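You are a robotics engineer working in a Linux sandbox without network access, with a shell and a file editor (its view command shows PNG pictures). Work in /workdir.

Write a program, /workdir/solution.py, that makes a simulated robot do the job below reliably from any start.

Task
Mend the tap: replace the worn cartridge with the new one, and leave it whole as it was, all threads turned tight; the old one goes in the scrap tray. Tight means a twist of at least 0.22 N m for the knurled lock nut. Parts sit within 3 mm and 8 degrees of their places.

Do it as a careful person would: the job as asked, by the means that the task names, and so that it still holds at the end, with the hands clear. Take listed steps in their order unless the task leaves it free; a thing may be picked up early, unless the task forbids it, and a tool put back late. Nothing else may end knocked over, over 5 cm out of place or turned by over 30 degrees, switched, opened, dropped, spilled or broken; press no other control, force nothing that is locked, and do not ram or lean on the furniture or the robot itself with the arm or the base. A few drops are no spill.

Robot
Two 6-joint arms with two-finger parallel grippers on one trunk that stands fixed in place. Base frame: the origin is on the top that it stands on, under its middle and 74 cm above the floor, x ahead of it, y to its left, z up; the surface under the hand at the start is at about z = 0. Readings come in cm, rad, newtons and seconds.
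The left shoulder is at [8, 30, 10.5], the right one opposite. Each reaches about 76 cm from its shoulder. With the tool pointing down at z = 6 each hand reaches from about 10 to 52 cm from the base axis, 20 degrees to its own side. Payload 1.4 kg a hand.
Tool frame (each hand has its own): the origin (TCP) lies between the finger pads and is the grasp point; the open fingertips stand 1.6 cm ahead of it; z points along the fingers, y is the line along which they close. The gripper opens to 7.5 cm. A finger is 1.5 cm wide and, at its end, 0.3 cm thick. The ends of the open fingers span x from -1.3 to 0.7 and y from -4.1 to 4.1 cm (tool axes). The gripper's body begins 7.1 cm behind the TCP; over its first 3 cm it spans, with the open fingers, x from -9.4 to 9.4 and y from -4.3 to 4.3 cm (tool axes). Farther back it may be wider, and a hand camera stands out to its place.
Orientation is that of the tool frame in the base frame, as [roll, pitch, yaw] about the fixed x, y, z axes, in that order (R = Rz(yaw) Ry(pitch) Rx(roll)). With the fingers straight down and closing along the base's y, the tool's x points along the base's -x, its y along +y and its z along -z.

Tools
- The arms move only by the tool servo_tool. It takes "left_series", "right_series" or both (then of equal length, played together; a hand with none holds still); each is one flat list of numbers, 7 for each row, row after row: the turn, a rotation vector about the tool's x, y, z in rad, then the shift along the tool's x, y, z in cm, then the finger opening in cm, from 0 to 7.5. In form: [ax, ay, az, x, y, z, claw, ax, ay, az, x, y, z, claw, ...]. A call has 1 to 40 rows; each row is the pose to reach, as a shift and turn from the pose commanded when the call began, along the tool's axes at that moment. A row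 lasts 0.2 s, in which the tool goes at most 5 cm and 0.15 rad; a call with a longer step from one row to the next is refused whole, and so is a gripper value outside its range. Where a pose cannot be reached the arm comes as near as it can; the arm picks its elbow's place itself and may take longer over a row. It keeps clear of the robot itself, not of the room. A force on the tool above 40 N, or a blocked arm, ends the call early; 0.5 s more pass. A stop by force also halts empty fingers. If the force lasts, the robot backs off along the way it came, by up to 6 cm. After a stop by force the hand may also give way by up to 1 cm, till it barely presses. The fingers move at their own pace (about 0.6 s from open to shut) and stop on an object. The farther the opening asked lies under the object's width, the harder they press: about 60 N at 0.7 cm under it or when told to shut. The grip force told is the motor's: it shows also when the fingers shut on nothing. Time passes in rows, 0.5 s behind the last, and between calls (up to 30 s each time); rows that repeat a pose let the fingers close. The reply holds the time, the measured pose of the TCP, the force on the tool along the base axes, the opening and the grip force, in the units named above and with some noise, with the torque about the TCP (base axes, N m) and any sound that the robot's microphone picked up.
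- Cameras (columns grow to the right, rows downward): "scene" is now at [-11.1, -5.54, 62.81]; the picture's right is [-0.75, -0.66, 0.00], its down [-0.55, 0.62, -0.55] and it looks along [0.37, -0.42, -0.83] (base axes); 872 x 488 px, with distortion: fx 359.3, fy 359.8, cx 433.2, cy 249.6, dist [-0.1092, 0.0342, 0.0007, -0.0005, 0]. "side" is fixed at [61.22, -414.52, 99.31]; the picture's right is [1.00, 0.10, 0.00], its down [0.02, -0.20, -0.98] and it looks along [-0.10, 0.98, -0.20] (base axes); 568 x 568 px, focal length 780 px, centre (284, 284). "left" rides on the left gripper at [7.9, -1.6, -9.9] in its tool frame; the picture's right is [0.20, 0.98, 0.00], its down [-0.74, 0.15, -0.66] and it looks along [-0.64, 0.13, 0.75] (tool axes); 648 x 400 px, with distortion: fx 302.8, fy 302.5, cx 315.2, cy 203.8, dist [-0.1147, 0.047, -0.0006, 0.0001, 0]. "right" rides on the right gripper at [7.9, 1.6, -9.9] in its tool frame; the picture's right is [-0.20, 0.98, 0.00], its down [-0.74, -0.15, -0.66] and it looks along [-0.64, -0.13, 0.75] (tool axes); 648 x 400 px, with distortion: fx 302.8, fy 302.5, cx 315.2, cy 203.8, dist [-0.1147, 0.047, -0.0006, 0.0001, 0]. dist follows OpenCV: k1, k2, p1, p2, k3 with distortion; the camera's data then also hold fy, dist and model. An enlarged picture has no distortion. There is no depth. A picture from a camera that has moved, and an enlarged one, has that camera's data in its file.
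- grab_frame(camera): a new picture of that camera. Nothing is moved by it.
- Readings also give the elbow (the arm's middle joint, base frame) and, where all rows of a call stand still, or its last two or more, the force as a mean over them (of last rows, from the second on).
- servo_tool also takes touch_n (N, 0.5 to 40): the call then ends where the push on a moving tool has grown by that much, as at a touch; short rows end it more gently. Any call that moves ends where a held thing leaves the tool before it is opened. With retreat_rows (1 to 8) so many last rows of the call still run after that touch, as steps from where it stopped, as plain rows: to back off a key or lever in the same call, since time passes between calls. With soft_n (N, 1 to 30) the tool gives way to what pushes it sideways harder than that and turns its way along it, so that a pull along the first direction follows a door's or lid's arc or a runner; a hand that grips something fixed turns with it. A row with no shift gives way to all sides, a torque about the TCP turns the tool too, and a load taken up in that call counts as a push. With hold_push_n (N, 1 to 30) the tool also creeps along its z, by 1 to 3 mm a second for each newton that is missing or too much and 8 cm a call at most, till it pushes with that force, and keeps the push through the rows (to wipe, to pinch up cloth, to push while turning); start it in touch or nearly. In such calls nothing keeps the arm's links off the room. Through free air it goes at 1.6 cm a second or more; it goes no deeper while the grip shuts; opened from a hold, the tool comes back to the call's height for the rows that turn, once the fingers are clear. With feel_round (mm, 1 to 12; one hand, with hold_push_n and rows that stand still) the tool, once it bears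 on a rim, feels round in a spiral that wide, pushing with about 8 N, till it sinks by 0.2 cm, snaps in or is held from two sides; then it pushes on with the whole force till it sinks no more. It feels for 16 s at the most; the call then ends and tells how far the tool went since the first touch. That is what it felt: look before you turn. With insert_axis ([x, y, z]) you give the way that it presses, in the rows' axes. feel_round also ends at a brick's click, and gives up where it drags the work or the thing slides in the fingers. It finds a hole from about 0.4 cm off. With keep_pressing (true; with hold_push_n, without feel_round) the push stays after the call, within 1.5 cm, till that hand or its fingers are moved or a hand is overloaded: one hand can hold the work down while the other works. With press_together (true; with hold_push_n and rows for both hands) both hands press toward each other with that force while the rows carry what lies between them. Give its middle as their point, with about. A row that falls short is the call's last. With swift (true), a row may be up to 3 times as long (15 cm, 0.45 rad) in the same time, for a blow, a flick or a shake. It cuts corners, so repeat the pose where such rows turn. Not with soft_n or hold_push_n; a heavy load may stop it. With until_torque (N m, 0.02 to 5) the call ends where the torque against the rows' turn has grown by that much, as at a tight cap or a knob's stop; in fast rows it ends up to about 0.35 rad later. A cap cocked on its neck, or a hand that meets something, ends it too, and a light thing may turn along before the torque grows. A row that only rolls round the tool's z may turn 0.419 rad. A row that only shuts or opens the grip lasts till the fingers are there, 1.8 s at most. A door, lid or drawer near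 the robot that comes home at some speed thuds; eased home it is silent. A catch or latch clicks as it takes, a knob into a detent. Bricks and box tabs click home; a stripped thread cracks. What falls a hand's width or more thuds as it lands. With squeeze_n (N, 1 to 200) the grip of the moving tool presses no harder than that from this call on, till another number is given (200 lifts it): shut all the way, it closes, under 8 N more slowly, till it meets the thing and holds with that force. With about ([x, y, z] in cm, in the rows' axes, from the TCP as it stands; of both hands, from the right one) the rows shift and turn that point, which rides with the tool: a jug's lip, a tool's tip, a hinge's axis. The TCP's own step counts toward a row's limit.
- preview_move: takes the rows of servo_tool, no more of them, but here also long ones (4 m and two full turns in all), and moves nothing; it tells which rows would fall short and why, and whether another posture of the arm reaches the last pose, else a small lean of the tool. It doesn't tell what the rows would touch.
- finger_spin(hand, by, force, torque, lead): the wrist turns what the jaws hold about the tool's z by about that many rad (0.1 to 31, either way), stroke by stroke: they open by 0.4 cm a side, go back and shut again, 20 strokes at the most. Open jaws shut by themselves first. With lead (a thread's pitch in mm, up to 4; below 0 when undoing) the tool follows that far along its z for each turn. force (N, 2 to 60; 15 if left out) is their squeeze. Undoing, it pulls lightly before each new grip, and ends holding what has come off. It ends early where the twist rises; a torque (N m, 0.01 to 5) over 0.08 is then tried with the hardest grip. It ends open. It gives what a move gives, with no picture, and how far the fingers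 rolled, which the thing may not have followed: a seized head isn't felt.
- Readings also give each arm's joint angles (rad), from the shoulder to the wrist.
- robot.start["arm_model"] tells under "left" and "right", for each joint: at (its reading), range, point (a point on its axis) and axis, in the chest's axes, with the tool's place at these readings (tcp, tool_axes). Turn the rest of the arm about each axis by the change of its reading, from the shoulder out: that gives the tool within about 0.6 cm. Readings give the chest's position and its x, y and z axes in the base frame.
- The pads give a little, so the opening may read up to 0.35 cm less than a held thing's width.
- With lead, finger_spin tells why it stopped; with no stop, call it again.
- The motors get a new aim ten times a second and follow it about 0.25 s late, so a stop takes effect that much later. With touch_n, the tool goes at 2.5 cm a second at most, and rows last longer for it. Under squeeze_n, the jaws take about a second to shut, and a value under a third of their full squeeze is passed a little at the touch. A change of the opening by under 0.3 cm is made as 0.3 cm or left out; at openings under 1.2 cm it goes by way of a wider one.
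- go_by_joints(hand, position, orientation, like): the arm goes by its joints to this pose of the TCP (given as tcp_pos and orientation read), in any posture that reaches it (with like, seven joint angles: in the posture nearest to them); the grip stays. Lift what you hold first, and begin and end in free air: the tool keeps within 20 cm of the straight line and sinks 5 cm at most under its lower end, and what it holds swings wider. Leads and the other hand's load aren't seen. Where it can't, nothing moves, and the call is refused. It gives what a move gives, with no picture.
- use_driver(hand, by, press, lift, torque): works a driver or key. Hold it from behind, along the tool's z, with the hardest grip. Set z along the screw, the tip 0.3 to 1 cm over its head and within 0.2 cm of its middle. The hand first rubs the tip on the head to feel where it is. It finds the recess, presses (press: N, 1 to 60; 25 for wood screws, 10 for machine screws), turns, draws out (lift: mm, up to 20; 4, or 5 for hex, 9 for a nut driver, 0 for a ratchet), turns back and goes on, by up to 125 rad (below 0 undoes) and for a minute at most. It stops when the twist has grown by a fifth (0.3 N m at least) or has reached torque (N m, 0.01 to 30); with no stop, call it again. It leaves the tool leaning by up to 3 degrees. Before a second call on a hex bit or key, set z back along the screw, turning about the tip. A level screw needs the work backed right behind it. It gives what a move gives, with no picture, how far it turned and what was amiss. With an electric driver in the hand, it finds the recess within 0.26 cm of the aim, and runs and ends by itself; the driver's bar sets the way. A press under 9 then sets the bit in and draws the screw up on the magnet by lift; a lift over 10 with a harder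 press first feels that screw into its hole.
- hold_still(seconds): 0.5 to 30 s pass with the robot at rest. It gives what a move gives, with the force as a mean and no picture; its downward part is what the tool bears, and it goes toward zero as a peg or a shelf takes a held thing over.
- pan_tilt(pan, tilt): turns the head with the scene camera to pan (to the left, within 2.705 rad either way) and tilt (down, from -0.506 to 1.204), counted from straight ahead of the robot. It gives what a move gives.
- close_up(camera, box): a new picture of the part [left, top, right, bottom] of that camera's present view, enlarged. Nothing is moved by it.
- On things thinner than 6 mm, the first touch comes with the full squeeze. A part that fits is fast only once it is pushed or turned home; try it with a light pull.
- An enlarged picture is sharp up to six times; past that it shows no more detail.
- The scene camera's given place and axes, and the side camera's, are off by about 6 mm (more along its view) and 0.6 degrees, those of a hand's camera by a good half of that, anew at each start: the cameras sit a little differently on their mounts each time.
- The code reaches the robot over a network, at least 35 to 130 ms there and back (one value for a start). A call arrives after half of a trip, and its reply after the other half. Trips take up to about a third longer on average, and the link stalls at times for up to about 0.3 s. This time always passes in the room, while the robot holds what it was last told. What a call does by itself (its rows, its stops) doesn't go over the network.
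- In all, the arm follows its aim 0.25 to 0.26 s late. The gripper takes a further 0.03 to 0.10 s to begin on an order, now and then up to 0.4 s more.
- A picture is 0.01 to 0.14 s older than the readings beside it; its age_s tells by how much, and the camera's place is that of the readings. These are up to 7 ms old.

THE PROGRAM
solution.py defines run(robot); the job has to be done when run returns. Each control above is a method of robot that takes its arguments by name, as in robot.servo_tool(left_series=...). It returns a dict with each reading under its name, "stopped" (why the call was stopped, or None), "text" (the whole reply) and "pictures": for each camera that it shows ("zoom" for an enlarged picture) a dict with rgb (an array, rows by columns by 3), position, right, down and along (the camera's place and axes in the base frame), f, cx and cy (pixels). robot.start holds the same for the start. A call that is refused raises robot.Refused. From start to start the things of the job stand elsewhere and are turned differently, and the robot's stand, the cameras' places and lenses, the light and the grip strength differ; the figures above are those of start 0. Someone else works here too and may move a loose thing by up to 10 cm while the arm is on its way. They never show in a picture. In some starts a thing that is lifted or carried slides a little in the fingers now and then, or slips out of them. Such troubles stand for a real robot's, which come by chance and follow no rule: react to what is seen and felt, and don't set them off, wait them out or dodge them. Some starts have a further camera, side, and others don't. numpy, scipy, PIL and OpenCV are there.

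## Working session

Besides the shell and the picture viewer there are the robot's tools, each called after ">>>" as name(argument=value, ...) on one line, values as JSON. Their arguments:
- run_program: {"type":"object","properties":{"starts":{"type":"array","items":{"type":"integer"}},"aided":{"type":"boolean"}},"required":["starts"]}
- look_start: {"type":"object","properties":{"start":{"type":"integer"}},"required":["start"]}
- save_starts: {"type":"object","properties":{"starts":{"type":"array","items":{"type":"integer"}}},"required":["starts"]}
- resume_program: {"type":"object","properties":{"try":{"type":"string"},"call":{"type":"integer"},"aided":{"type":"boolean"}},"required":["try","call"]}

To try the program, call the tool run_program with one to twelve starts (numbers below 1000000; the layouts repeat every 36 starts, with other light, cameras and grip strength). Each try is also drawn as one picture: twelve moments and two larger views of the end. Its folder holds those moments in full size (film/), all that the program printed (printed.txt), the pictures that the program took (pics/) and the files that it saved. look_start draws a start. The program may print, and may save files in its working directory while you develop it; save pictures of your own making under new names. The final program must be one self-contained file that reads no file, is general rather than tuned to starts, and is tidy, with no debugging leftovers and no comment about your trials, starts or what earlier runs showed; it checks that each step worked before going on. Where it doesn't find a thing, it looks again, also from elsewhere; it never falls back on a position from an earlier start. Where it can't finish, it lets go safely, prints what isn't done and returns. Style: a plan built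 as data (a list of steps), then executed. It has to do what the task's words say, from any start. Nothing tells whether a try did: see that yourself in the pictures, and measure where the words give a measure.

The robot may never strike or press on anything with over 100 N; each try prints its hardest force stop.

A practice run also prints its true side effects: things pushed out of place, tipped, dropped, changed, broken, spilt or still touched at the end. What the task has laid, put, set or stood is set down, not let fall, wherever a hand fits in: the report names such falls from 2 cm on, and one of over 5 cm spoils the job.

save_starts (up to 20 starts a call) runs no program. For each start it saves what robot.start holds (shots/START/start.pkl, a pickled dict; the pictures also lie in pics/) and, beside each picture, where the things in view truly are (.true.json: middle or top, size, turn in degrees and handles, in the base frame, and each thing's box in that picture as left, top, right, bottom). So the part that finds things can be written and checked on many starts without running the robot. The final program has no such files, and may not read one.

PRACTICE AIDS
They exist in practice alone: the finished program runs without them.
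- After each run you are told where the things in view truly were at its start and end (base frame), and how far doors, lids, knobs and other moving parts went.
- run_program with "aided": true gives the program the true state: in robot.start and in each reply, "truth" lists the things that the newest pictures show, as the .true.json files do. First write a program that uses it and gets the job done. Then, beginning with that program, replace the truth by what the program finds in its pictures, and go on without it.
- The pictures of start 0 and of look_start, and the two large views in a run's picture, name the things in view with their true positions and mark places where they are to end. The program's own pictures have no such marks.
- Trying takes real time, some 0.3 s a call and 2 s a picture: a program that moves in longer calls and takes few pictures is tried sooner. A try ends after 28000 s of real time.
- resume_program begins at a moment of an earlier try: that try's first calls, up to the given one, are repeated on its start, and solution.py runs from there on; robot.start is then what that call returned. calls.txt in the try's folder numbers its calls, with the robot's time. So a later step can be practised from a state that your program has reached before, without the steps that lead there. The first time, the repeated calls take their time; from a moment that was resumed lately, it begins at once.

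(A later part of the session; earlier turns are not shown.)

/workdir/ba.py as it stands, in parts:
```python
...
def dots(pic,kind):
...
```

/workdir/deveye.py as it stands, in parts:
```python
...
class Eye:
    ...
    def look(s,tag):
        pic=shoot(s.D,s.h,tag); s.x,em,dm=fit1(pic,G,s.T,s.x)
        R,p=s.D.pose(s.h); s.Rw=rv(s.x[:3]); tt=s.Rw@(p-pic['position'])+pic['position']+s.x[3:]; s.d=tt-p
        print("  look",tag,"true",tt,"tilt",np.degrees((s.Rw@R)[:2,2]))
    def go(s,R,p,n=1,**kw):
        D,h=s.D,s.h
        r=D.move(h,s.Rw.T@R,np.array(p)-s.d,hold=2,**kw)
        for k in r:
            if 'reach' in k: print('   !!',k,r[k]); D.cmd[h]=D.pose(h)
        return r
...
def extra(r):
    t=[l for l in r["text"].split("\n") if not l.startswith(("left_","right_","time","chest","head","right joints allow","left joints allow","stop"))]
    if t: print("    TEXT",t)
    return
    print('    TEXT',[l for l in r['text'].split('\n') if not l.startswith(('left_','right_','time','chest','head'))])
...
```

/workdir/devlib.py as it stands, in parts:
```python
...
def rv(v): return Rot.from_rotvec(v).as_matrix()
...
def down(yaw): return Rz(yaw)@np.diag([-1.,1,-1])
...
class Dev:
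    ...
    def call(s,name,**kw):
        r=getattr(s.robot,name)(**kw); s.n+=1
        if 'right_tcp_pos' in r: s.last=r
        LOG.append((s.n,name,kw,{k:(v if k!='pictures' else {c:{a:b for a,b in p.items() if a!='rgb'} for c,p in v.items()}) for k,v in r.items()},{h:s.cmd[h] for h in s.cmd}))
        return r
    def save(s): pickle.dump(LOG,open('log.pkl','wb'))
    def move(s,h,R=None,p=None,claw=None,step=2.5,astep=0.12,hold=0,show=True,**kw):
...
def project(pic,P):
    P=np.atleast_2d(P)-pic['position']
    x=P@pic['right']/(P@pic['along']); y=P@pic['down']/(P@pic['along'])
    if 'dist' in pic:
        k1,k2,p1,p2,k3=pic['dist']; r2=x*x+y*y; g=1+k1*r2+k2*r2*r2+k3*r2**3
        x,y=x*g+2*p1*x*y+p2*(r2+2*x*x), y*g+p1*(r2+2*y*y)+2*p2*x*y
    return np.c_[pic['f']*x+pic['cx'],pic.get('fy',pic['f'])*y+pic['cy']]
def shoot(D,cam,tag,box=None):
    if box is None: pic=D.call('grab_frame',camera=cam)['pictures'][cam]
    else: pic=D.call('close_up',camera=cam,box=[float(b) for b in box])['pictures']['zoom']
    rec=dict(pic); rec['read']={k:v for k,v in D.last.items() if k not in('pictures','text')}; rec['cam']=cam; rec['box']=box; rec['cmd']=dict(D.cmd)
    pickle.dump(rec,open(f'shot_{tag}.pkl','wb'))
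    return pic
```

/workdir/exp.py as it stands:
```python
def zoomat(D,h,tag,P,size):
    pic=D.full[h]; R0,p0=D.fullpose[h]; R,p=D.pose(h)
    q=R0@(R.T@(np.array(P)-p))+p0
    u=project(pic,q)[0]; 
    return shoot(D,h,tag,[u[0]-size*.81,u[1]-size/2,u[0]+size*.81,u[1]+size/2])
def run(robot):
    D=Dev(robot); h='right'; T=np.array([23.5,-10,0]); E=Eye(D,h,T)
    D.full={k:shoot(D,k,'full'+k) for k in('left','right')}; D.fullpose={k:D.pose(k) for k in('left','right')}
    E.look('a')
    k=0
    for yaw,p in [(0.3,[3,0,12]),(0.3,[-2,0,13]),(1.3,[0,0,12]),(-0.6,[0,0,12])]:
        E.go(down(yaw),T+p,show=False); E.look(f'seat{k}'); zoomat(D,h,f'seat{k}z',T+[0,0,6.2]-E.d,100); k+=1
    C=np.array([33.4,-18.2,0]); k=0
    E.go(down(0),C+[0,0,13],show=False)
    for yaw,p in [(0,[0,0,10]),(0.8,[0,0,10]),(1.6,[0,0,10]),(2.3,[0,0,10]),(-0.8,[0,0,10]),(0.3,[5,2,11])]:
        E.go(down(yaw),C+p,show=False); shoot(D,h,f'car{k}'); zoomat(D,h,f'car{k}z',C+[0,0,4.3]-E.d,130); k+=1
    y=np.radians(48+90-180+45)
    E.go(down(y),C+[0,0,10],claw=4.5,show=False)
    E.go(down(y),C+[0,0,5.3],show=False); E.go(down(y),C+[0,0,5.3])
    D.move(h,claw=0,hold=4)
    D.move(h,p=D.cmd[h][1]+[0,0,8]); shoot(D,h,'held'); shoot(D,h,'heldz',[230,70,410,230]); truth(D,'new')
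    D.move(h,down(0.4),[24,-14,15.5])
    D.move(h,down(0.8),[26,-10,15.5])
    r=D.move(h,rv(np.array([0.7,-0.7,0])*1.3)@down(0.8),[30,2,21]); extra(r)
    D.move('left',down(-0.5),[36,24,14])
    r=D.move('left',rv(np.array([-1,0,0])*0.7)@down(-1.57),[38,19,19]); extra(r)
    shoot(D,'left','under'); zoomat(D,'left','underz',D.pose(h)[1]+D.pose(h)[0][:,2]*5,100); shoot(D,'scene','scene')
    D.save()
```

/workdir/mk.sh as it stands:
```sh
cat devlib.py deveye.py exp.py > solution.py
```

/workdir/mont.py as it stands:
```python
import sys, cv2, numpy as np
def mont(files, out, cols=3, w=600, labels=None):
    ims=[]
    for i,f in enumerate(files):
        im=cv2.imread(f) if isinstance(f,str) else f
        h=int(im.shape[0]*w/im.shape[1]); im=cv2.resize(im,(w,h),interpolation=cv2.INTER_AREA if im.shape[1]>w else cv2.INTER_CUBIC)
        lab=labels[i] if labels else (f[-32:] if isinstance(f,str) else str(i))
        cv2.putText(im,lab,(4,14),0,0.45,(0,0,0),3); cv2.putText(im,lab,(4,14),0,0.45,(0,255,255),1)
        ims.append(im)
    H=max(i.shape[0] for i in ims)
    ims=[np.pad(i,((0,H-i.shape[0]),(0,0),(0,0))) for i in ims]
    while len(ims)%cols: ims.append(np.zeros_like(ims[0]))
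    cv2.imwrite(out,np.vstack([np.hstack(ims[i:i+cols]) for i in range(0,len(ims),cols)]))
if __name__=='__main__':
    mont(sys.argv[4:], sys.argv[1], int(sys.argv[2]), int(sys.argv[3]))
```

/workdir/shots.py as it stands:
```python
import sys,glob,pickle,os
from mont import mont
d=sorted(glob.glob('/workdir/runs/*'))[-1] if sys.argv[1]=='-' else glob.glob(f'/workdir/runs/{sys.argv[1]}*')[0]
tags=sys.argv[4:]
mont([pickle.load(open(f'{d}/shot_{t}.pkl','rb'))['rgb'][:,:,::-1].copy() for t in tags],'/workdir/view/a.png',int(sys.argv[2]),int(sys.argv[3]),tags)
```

```bash
cd /workdir; python3 shots.py - 3 620 car0z car1z car2z car3z car4z car5z heldz under underz
```

```text
Traceback (most recent call last):
  File "/workdir/shots.py", line 5, in <module>
    mont([pickle.load(open(f'{d}/shot_{t}.pkl','rb'))['rgb'][:,:,::-1].copy() for t in tags],'/workdir/view/a.png',int(sys.argv[2]),int(sys.argv[3]),tags)
                      ~~~~^^^^^^^^^^^^^^^^^^^^^^^^^^
FileNotFoundError: [Errno 2] No such file or directory: '/workdir/runs/011_start0/shot_car5z.pkl'
```

View /workdir/view/a.png

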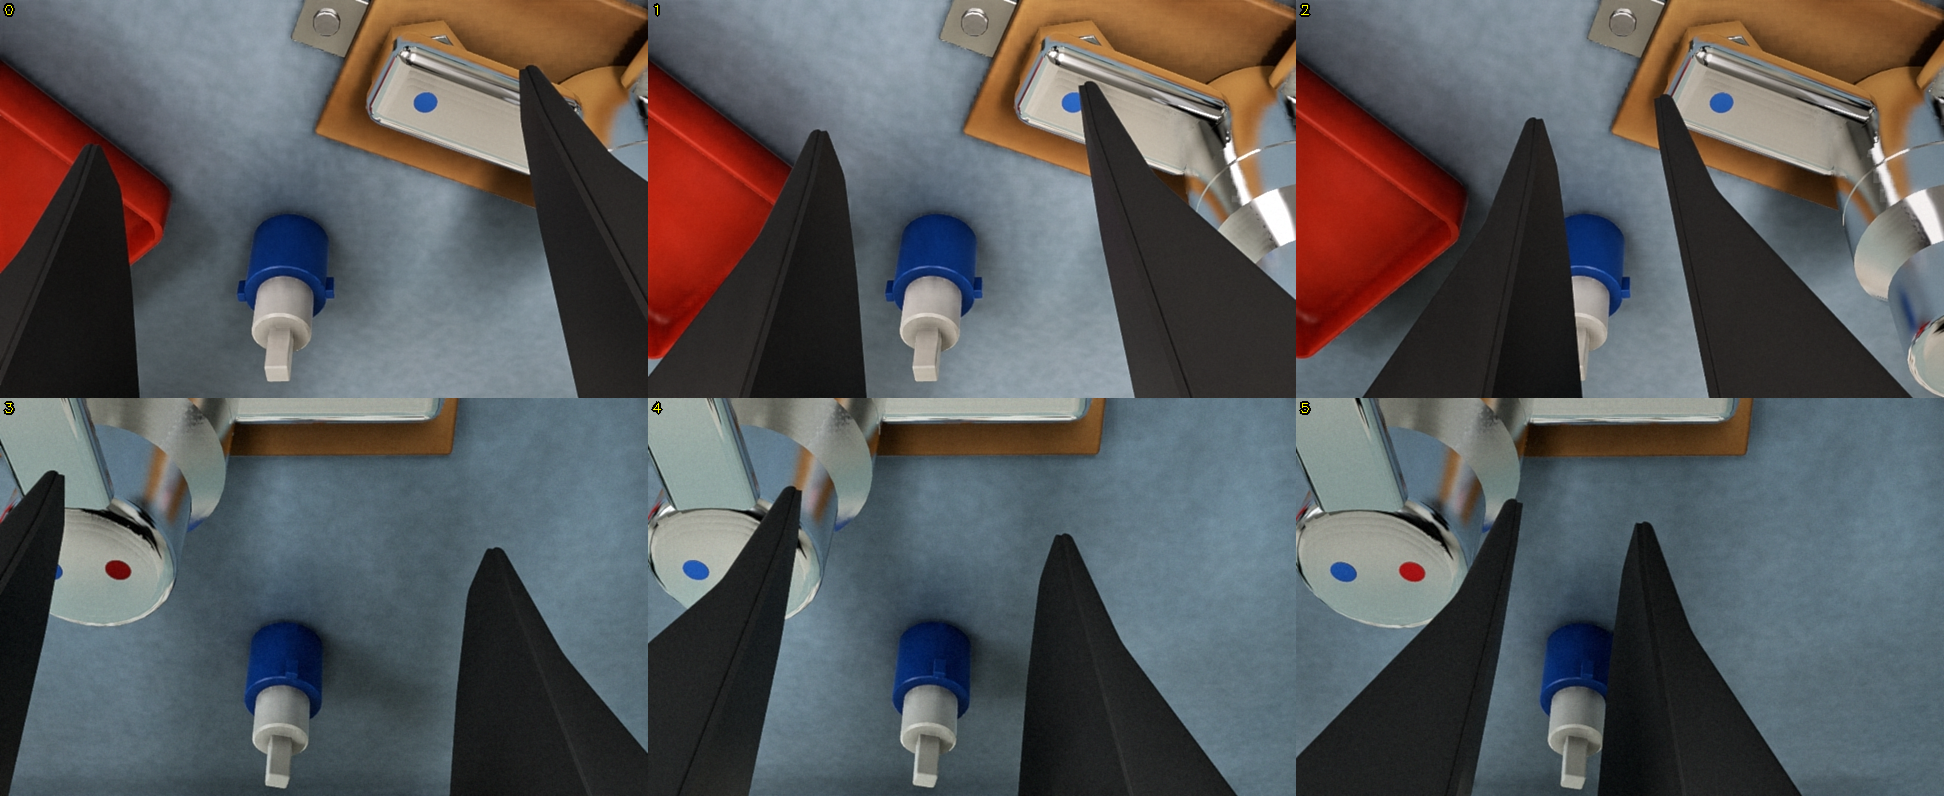

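```bash
cd /workdir; python3 - <<'EOF'
s=open('exp.py').read()
s=s.replace("u=project(pic,q)[0]; ","u=np.clip(project(pic,q)[0],[size*.81+1,size/2+1],[647-size*.81,399-size/2])")
a=s.index("    E.look('a')"); b=s.index("    C=np.array")
s=s[:a]+"    D.move(h,down(0.3),[33,-22,16.5]); D.move(h,down(0.2),[22,-12,16.5],hold=2); E.look('a')\n"+s[b:]
s=s.replace("E.go(down(0),C+[0,0,13],show=False)","E.go(down(0),C+[0,0,16],show=False)")
s=s.replace("[(0,[0,0,10]),(0.8,[0,0,10]),(1.6,[0,0,10]),(2.3,[0,0,10]),(-0.8,[0,0,10]),(0.3,[5,2,11])]","[(0,[0,0,10.5]),(0.8,[0,0,10.5]),(1.6,[0,0,10.5]),(2.2,[0,0,10.5]),(-0.8,[0,0,10.5]),(0.3,[5,2,11])]")
s=s.replace("    D.move(h,down(0.4),[24,-14,15.5])\n    D.move(h,down(0.8),[26,-10,15.5])\n","    D.move(h,down(0.6),[33,-14,14.5])\n")
s=s.replace("r=D.move(h,rv(np.array([0.7,-0.7,0])*1.3)@down(0.8),[30,2,21]); extra(r)","r=D.move(h,rv(np.array([0.7,-0.7,0])*0.8)@down(0.8),[34,-6,21]); extra(r)\n    r=D.move(h,rv(np.array([0.8,-0.6,0])*1.6)@down(0.9),[33,4,21]); extra(r)")
s=s.replace("D.move('left',down(-0.5),[36,24,14])","D.move('left',down(-1.0),[36,24,14])").replace("[38,19,19]","[37,20,17]")
s=s.replace("    D.save()","    D.call('pan_tilt',pan=0.0,tilt=1.0); shoot(D,'scene','scene2'); D.save()")
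open('exp.py','w').write(s)
EOF
sh mk.sh
```

```text
(no output)
```

>>> run_program(starts=[0], aided=true)

```text
start 0: the program ran to its end; ended at 48 s after 41 calls; force stops 1, the hardest at 72 N; side effects: btap cartridge is still touched; btap lever is still touched; picture: runs/012_start0/film.png
truly, at the start (base frame, cm): new cartridge middle [33.4, -18.2, 3.8], turned 48.0 degrees; chrome dome cover middle [23.5, -10.0, 7.5], turned -90.0 degrees; tap lever middle [19.9, -10.0, 11.3], turned -90.0 degrees; scrap tray top [28.3, -34.1, 0.4], turned -109.0 degrees; scrap tray middle [28.3, -34.1, 1.4], turned -109.0 degrees; shower head carton middle [50.0, 42.0, 4.0], turned -99.0 degrees; cartridge carton middle [58.0, -41.0, 4.8], turned -99.0 degrees; leaflet middle [53.1, 3.1, 13.3], turned -79.0 degrees; shower hose carton middle [52.0, -62.0, 3.0], turned -99.0 degrees
truly, at the end (base frame, cm): new cartridge middle [33.3, 1.2, 17.9], turned 124.0 degrees; chrome dome cover middle [23.5, -10.0, 7.5], turned -90.0 degrees; tap lever middle [19.9, -10.0, 11.3], turned -90.0 degrees; scrap tray top [28.3, -34.1, 0.4], turned -109.0 degrees; leaflet middle [53.1, 3.1, 13.3], turned -79.0 degrees; shower head carton middle [50.0, 42.0, 4.0], turned -99.0 degrees; scrap tray middle [28.3, -34.1, 1.4], turned -109.0 degrees
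3 p [ 33.24 -22.08  16.4 ] e [ 0.24 -0.08 -0.1 ] r [ 0.5 -0.  -0.3] F [4.3, 1.2, 1.8] T [0.04, -0.04, 0.0] w 7.49 0.0 
4 p [ 21.93 -12.11  16.45] e [-0.07 -0.11 -0.05] r [0.3 0.6 0.6] F [3.2, 1.6, 0.9] T [-0.01, 0.08, 0.03] w 7.49 0.2 
  look a true [ 21.73 -12.36  16.43] tilt [-0.76 -0.23]
27 p [ 33.42 -18.13   5.39] e [-0.18 -0.18  0.07] r [-0.3 -0.1  0.2] F [-0.6, 0.7, 2.3] T [-0.01, 0.05, 0.01] w 4.5 0.0 
28 p [ 33.4  -18.11   5.36] e [-0.2  -0.16  0.04] r [-0.2 -0.   0.3] F [-1.3, -0.7, 3.9] T [-0.06, -0.06, -0.02] w 2.26 60.0 
29 p [ 34.09 -18.03  12.87] e [ 0.49 -0.08 -0.45] r [ 0.  -0.8  0.1] F [0.1, 0.6, -2.8] T [0.04, -0.08, -0.01] w 2.26 60.3 
    TRUTH new cartridge [34.1, -18.0, 11.2] 48.0 1 [7.4, 15.1]
32 p [ 33.23 -13.79  14.35] e [ 0.23  0.21 -0.15] r [ 0.6 -0.2 -1.3] F [-4.8, -3.0, -2.9] T [0.01, -0.03, -0.04] w 2.26 60.2 
33 p [33.54 -6.54 20.38] e [-0.46 -0.54 -0.62] r [-1.7  1.8 -0.8] F [3.9, 2.5, 2.8] T [-0.12, 0.03, -0.07] w 2.26 60.5 
34 p [32.38  0.22 19.06] e [-0.62 -3.78 -1.94] r [-15.5  10.7  -1.6] F [-1.6, -5.0, 2.0] T [-0.63, 0.56, 0.3] w 2.26 60.6 stopped in row 7 (right hand): the force on the tool passed its limit at 72 N (the reading
35 p [35.82 23.88 13.97] e [-0.18 -0.12 -0.03] r [-0.1  0.4  1.4] F [4.6, -1.5, 1.8] T [-0.02, 0.03, 0.01] w 7.49 0.0 
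36 p [37.08 20.33 16.93] e [ 0.08  0.33 -0.07] r [ 1.6 -0.1  1.4] F [-4.9, -1.3, -3.5] T [0.08, -0.04, 0.04] w 7.49 0.1
```

```bash
cd /workdir; rm view/a.png; python3 shots.py - 3 620 car0z car1z car2z car3z car4z car5z heldz under underz
```

```text
(no output)
```

View /workdir/view/a.png

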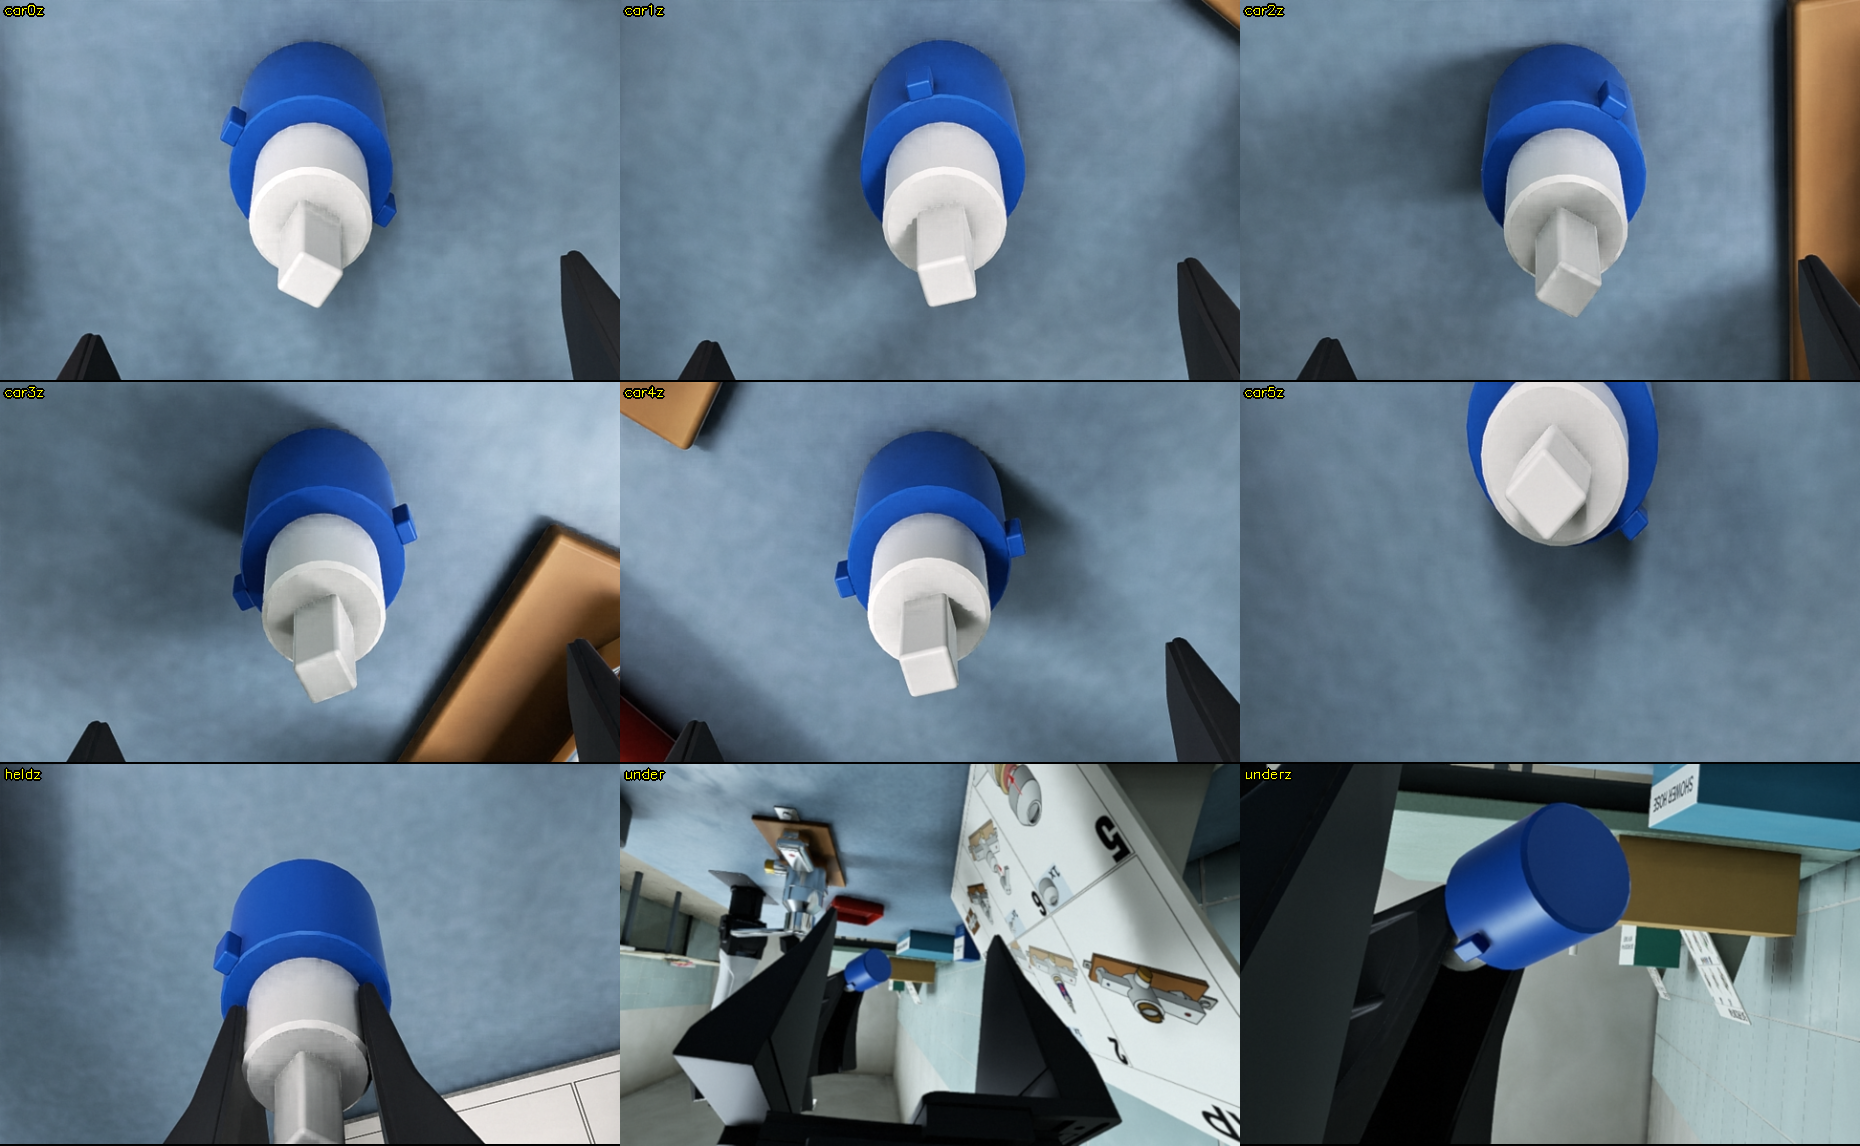

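```bash
cd /workdir
mkdir -p src; cat > src/a_geom.py <<'EOF'
import copy

import cv2
import numpy as np
from scipy.optimize import least_squares
from scipy.spatial.transform import Rotation

UP = np.array([0.0, 0.0, 1.0])


# ---------------------------------------------------------------- poses

def rot(vector):
    return cv2.Rodrigues(np.asarray(vector, float))[0]


def rotvec(matrix):
    return Rotation.from_matrix(matrix).as_rotvec()


def unit(v):
    return v / np.maximum(np.linalg.norm(v, axis=-1, keepdims=True), 1e-12)


def wrap(angle, period=2 * np.pi):
    return (angle + period / 2) % period - period / 2


def turn_between(a, b):
    """The shortest rotation that takes direction a to direction b."""
    axis = np.cross(a, b)
    return rot(unit(axis) * np.arctan2(np.linalg.norm(axis), a @ b))


class Pose:
    """A rigid placement: rotation R and position p (cm)."""

    def __init__(self, R=None, p=(0, 0, 0)):
        self.R = np.eye(3) if R is None else np.array(R, float)
        self.p = np.array(p, float)

    def __matmul__(self, other):
        if isinstance(other, Pose):
            return Pose(self.R @ other.R, self.R @ other.p + self.p)
        return np.asarray(other, float) @ self.R.T + self.p

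    def inv(self):
        return Pose(self.R.T, -self.R.T @ self.p)

    def shifted(self, by):
        return Pose(self.R, self.p + by)

    def nudged(self, twist):
        """Turned about its own origin by twist[:3] and shifted by twist[3:], in the outer axes."""
        return Pose(rot(twist[:3]) @ self.R, self.p + twist[3:])

    def twist_to(self, other):
        return np.r_[rotvec(other.R @ self.R.T), other.p - self.p]

    @property
    def yaw(self):
        return np.arctan2(-self.R[0, 1], self.R[1, 1])

    @property
    def tilt(self):
        return np.arccos(np.clip(self.R[2, 2], -1, 1))


def upright(yaw, p=(0, 0, 0)):
    return Pose(rot(yaw * UP), p)


def pointing_down(yaw, p):
    return Pose(rot(yaw * UP) @ np.diag([-1.0, 1.0, -1.0]), p)


# ---------------------------------------------------------------- shapes

class Solid:
    """A shape as sampled edges, each with the normals of its two faces."""

    def __init__(self):
        self.edges = np.zeros((0, 13))
        self.tests = []

    def _add(self, point, tangent, normal_a, normal_b, crease):
        columns = np.broadcast_arrays(point, tangent, normal_a, normal_b)
        rows = np.concatenate(columns, axis=-1).reshape(-1, 12)
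        self.edges = np.vstack([self.edges, np.c_[rows, np.full(len(rows), crease)]])

    def lathe(self, profile, creases=()):
        """Adds a turned body; profile is its counter-clockwise outline as (radius, height)."""
        profile = np.array(profile, float)
        step = np.roll(profile, -1, axis=0) - profile
        normals = unit(np.c_[step[:, 1], -step[:, 0]])
        angles = np.arange(72) * np.pi / 36

        def swept(rz, turn=0.0):
            a = angles + turn
            return np.c_[rz[0] * np.cos(a), rz[0] * np.sin(a), np.full(len(a), rz[1])]

        for i, corner in enumerate(profile):
            convex = step[i - 1, 0] * step[i, 1] - step[i - 1, 1] * step[i, 0] > 0
            if corner[0] > 0 and (convex or i in creases):
                self._add(swept(corner), swept((1, 0), np.pi / 2),
                          swept(normals[i - 1]), swept(normals[i]), i in creases)
            length = np.linalg.norm(step[i])
            if normals[i, 0] > 0.1 and length > 0.4:
                for t in np.linspace(0, 1, int(length / 0.15) + 2)[1:-1]:
                    self._add(swept(corner + t * step[i]), swept(step[i] / length),
                              swept(normals[i], -np.pi / 72), swept(normals[i], np.pi / 72), False)

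        def inside(points):
            r, z = np.hypot(points[..., 0], points[..., 1]), points[..., 2]
            odd = np.zeros(r.shape, bool)
            for (r0, z0), (dr, dz) in zip(profile, step):
                if dz:
                    t = (z - z0) / dz
                    odd ^= (t >= 0) & (t < 1) & (r < r0 + t * dr)
            return odd

        self.tests.append(inside)
        return self

    def box(self, place, half, creases=False, spacing=0.12):
        half = np.array(half, float)
        for k in range(3):
            i, j = (k + 1) % 3, (k + 2) % 3
            along = np.linspace(-half[k], half[k], int(2 * half[k] / spacing) + 3)[1:-1]
            for a, b in ((1, 1), (1, -1), (-1, 1), (-1, -1)):
                points = np.zeros((len(along), 3))
                points[:, k], points[:, i], points[:, j] = along, a * half[i], b * half[j]
                self._add(place @ points, place.R[:, k], a * place.R[:, i], b * place.R[:, j], creases)
        self.tests.append(lambda points: np.all(np.abs(place.inv() @ points) < half, axis=-1))
        return self

    def inside(self, points):
        return np.any([test(points) for test in self.tests], axis=0)

    def hides(self, points, eye, reach=9.0):
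        """Which of the points the solid hides from the eye (both in its own frame)."""
        steps = np.arange(0.08, reach, 0.12)
        return self.inside(points[:, None] + steps[:, None] * unit(eye - points)[:, None]).any(axis=1)

    def outline(self, eye):
        """Points and tangents of the edges that show from the eye."""
        point, tangent, normal_a, normal_b = np.split(self.edges[:, :12], 4, axis=1)
        front_a, front_b = (np.sum(n * (eye - point), axis=1) > 0 for n in (normal_a, normal_b))
        shown = np.flatnonzero((front_a != front_b) | (front_a & front_b & (self.edges[:, 12] > 0)))
        lifted = point[shown] + 0.02 * unit(normal_a[shown] + normal_b[shown])
        shown = shown[~self.hides(lifted, eye)]
        return point[shown], tangent[shown]


# ---------------------------------------------------------------- pictures

class Shot:
    """A picture with its camera model; pose places the camera (x right, y down, z along)."""

    def __init__(self, picture, gain=1.0):
        self.image = picture["rgb"].astype(np.float32) * np.float32(gain)
        self.size = np.array(self.image.shape[1::-1])
        self.focal = np.array([picture["f"], picture.get("fy", picture["f"])])
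        self.centre = np.array([picture["cx"], picture["cy"]]) - 0.5
        self.dist = np.array(picture.get("dist", np.zeros(5)), float)
        axes = np.column_stack([picture[k] for k in ("right", "down", "along")])
        self.pose = Pose(Rotation.from_matrix(axes).as_matrix(), picture["position"])

    def placed(self, pose):
        moved = copy.copy(self)
        moved.pose = pose
        return moved

    def project(self, points):
        local = (np.asarray(points, float) - self.pose.p) @ self.pose.R
        depth = np.maximum(local[..., 2], 1e-3)
        x, y = np.clip(local[..., 0] / depth, -9, 9), np.clip(local[..., 1] / depth, -9, 9)
        k1, k2, p1, p2, k3 = self.dist
        r2 = x * x + y * y
        radial = 1 + r2 * (k1 + r2 * (k2 + r2 * k3))
        return np.stack([x * radial + 2 * p1 * x * y + p2 * (r2 + 2 * x * x),
                         y * radial + p1 * (r2 + 2 * y * y) + 2 * p2 * x * y], -1) * self.focal + self.centre

    def rays(self, pixels):
        flat = (np.asarray(pixels, float).reshape(-1, 1, 2) - self.centre) / self.focal
        flat = cv2.undistortPointsIter(flat, np.eye(3), self.dist, None, None, (3, 30, 1e-9)).reshape(-1, 2)
        return unit(np.c_[flat, np.ones(len(flat))] @ self.pose.R.T)

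    def at_height(self, pixels, z):
        rays = self.rays(pixels)
        return self.pose.p + rays * ((z - self.pose.p[2]) / rays[:, 2])[:, None]

    def within(self, pixels, margin=0):
        return np.all((pixels >= margin) & (pixels <= self.size - 1 - margin), axis=-1)

    def scale_at(self, point):
        """Pixels per cm at a point."""
        return self.focal[0] / max((point - self.pose.p) @ self.pose.R[:, 2], 1.0)

    def normals(self, points, tangents):
        pixels = self.project(points)
        along = unit(self.project(points + 0.01 * tangents) - pixels)
        return pixels, np.stack([along[..., 1], -along[..., 0]], -1)


def sample(image, pixels):
    grid = pixels.reshape(len(pixels), -1, 2).astype(np.float32)
    values = cv2.remap(image, grid[..., 0], grid[..., 1], cv2.INTER_LINEAR, borderMode=cv2.BORDER_REPLICATE)
    return values.reshape(pixels.shape[:-1] + image.shape[2:])


def profiles(image, pixels, normals, offsets):
    """The image along each normal, averaged over three neighbouring lines."""
    sideways = np.stack([-normals[:, 1], normals[:, 0]], -1)
    lines = pixels[:, None] + offsets[:, None] * normals[:, None]
    return sum(sample(image, lines + k * sideways[:, None]) for k in (-1, 0, 1)) / 3


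def nearest_edges(image, pixels, normals, width):
    """Offset along each normal to the most likely edge, and how clear that edge is (0 to 1)."""
    reach = int(4 * width) + 4
    offsets = 0.5 * np.arange(-reach, reach + 1)
    values = profiles(image, pixels, normals, offsets).reshape(len(pixels), len(offsets), -1)
    slope = np.linalg.norm(values[:, 4:] - values[:, :-4], axis=2)
    left, mid, right = slope[:, :-2], slope[:, 1:-1], slope[:, 2:]
    offsets = offsets[3:-3]
    clear = np.where((mid >= left) & (mid > right), mid ** 2 / (mid ** 2 + 14.0 ** 2), 0)
    best = np.arange(len(pixels)), np.argmax(clear * np.exp(-0.5 * (offsets / width) ** 2), axis=1)
    bend = np.minimum(left[best] + right[best] - 2 * mid[best], -1e-6)
    return offsets[best[1]] + np.clip(0.25 * (left[best] - right[best]) / bend, -0.5, 0.5), clear[best]


def solve_pose(shot, pose, points, targets, normals, weights, prior, scale):
    """Moves pose so that its points project onto the lines through targets (robustly).

    prior is (pose, axes, spreads): the spreads of turn and shift along those axes.
    Returns the pose, its information matrix and the misses in pixels."""
    anchor, axes, spreads = prior
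    stiff = np.kron(np.eye(2), axes.T) / np.asarray(spreads, float)[:, None]
    for _ in range(5):
        world = pose @ points
        pixels = shot.project(world)
        miss = np.sum((targets - pixels) * normals, axis=1)
        slope = np.stack([np.sum((shot.project(world + 1e-3 * e) - pixels) * normals, axis=1)
                          for e in np.eye(3)], 1) * 1e3
        jacobian = np.c_[np.cross(world - pose.p, slope), slope]
        w = weights / (1 + (miss / scale) ** 2) / (3 * scale) ** 2
        information = jacobian.T @ (w[:, None] * jacobian) + stiff.T @ stiff
        pull = jacobian.T @ (w * miss) + stiff.T @ stiff @ pose.twist_to(anchor)
        pose = pose.nudged(np.linalg.solve(information, pull))
    return pose, information, miss
EOF
cat > off2.py <<'EOF'
import sys, pickle, glob, json, os
import numpy as np, cv2
np.set_printoptions(precision=3,suppress=True,linewidth=200)
for _f in sorted(glob.glob('/workdir/src/*.py')): exec(compile(open(_f).read(),_f,'exec'))
from mont import mont
def L(p): return pickle.load(open(p,'rb'))
def loadpic(path):
    j=json.load(open(path.replace('.png','.json'))); p={k:(np.array(v) if isinstance(v,list) else v) for k,v in j.items()}
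    p['rgb']=cv2.imread(path)[:,:,::-1].copy(); return p
def draw(shot,pts=(),k=1,col=(0,255,0),im=None):
    if im is None: im=cv2.resize(np.clip(shot.image[:,:,::-1],0,255).astype(np.uint8),None,fx=k,fy=k,interpolation=cv2.INTER_CUBIC)
    for u in pts:
        if np.all(np.abs(u)<5000): cv2.circle(im,(int(((u[0]+.5)*k-.5)*16),int(((u[1]+.5)*k-.5)*16)),14,col,-1,cv2.LINE_AA,4)
    return im
EOF
python3 - <<'EOF'
from off2 import *
import ba
for run,a,b in [('005_start0','c','c_z'),('005_start0','i','i_z'),('006_start0','c','c_z'),('009_start0','i','i_z')]:
    A,B=L(f'runs/{run}/shot_{a}.pkl'),L(f'runs/{run}/shot_{b}.pkl'); SA,SB=Shot(A),Shot(B)
    for kind in ('red','blue'):
        da,db=ba.dots(A,kind),ba.dots(B,kind)
        for u in db:
            v=SA.project(SB.pose.p+SB.rays(u)[0]*10); e=da-v; e=e[np.argmin(np.linalg.norm(e,axis=1))]
            if np.linalg.norm(e)<2: print(kind,v,e, B['f']/A['f'])
EOF
```

```text
red [437.93  91.1 ] [-0.07 -0.01] 1.92668428005284
red [336.88 200.84] [-0.04 -0.07] 1.92668428005284
blue [206.13 136.9 ] [0.05 0.05] 1.92668428005284
blue [266.21 221.1 ] [0.15 0.68] 1.92668428005284
blue [298.37 207.06] [-0.02 -0.09] 1.92668428005284
red [426.79  94.01] [-0.3   0.35] 2.4015852047556145
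blue [231.6  135.43] [-0.11  0.43] 2.4015852047556145
blue [297.43 167.49] [0.58 0.44] 2.4015852047556145
red [452.6 157.2] [-1.32  0.38] 1.92668428005284
blue [173.86 132.35] [-0.38  0.03] 1.92668428005284
red [420.85  86.21] [0.01 0.1 ] 2.5650594451783357
blue [208.15 128.37] [0.22 0.04] 2.5650594451783357
```

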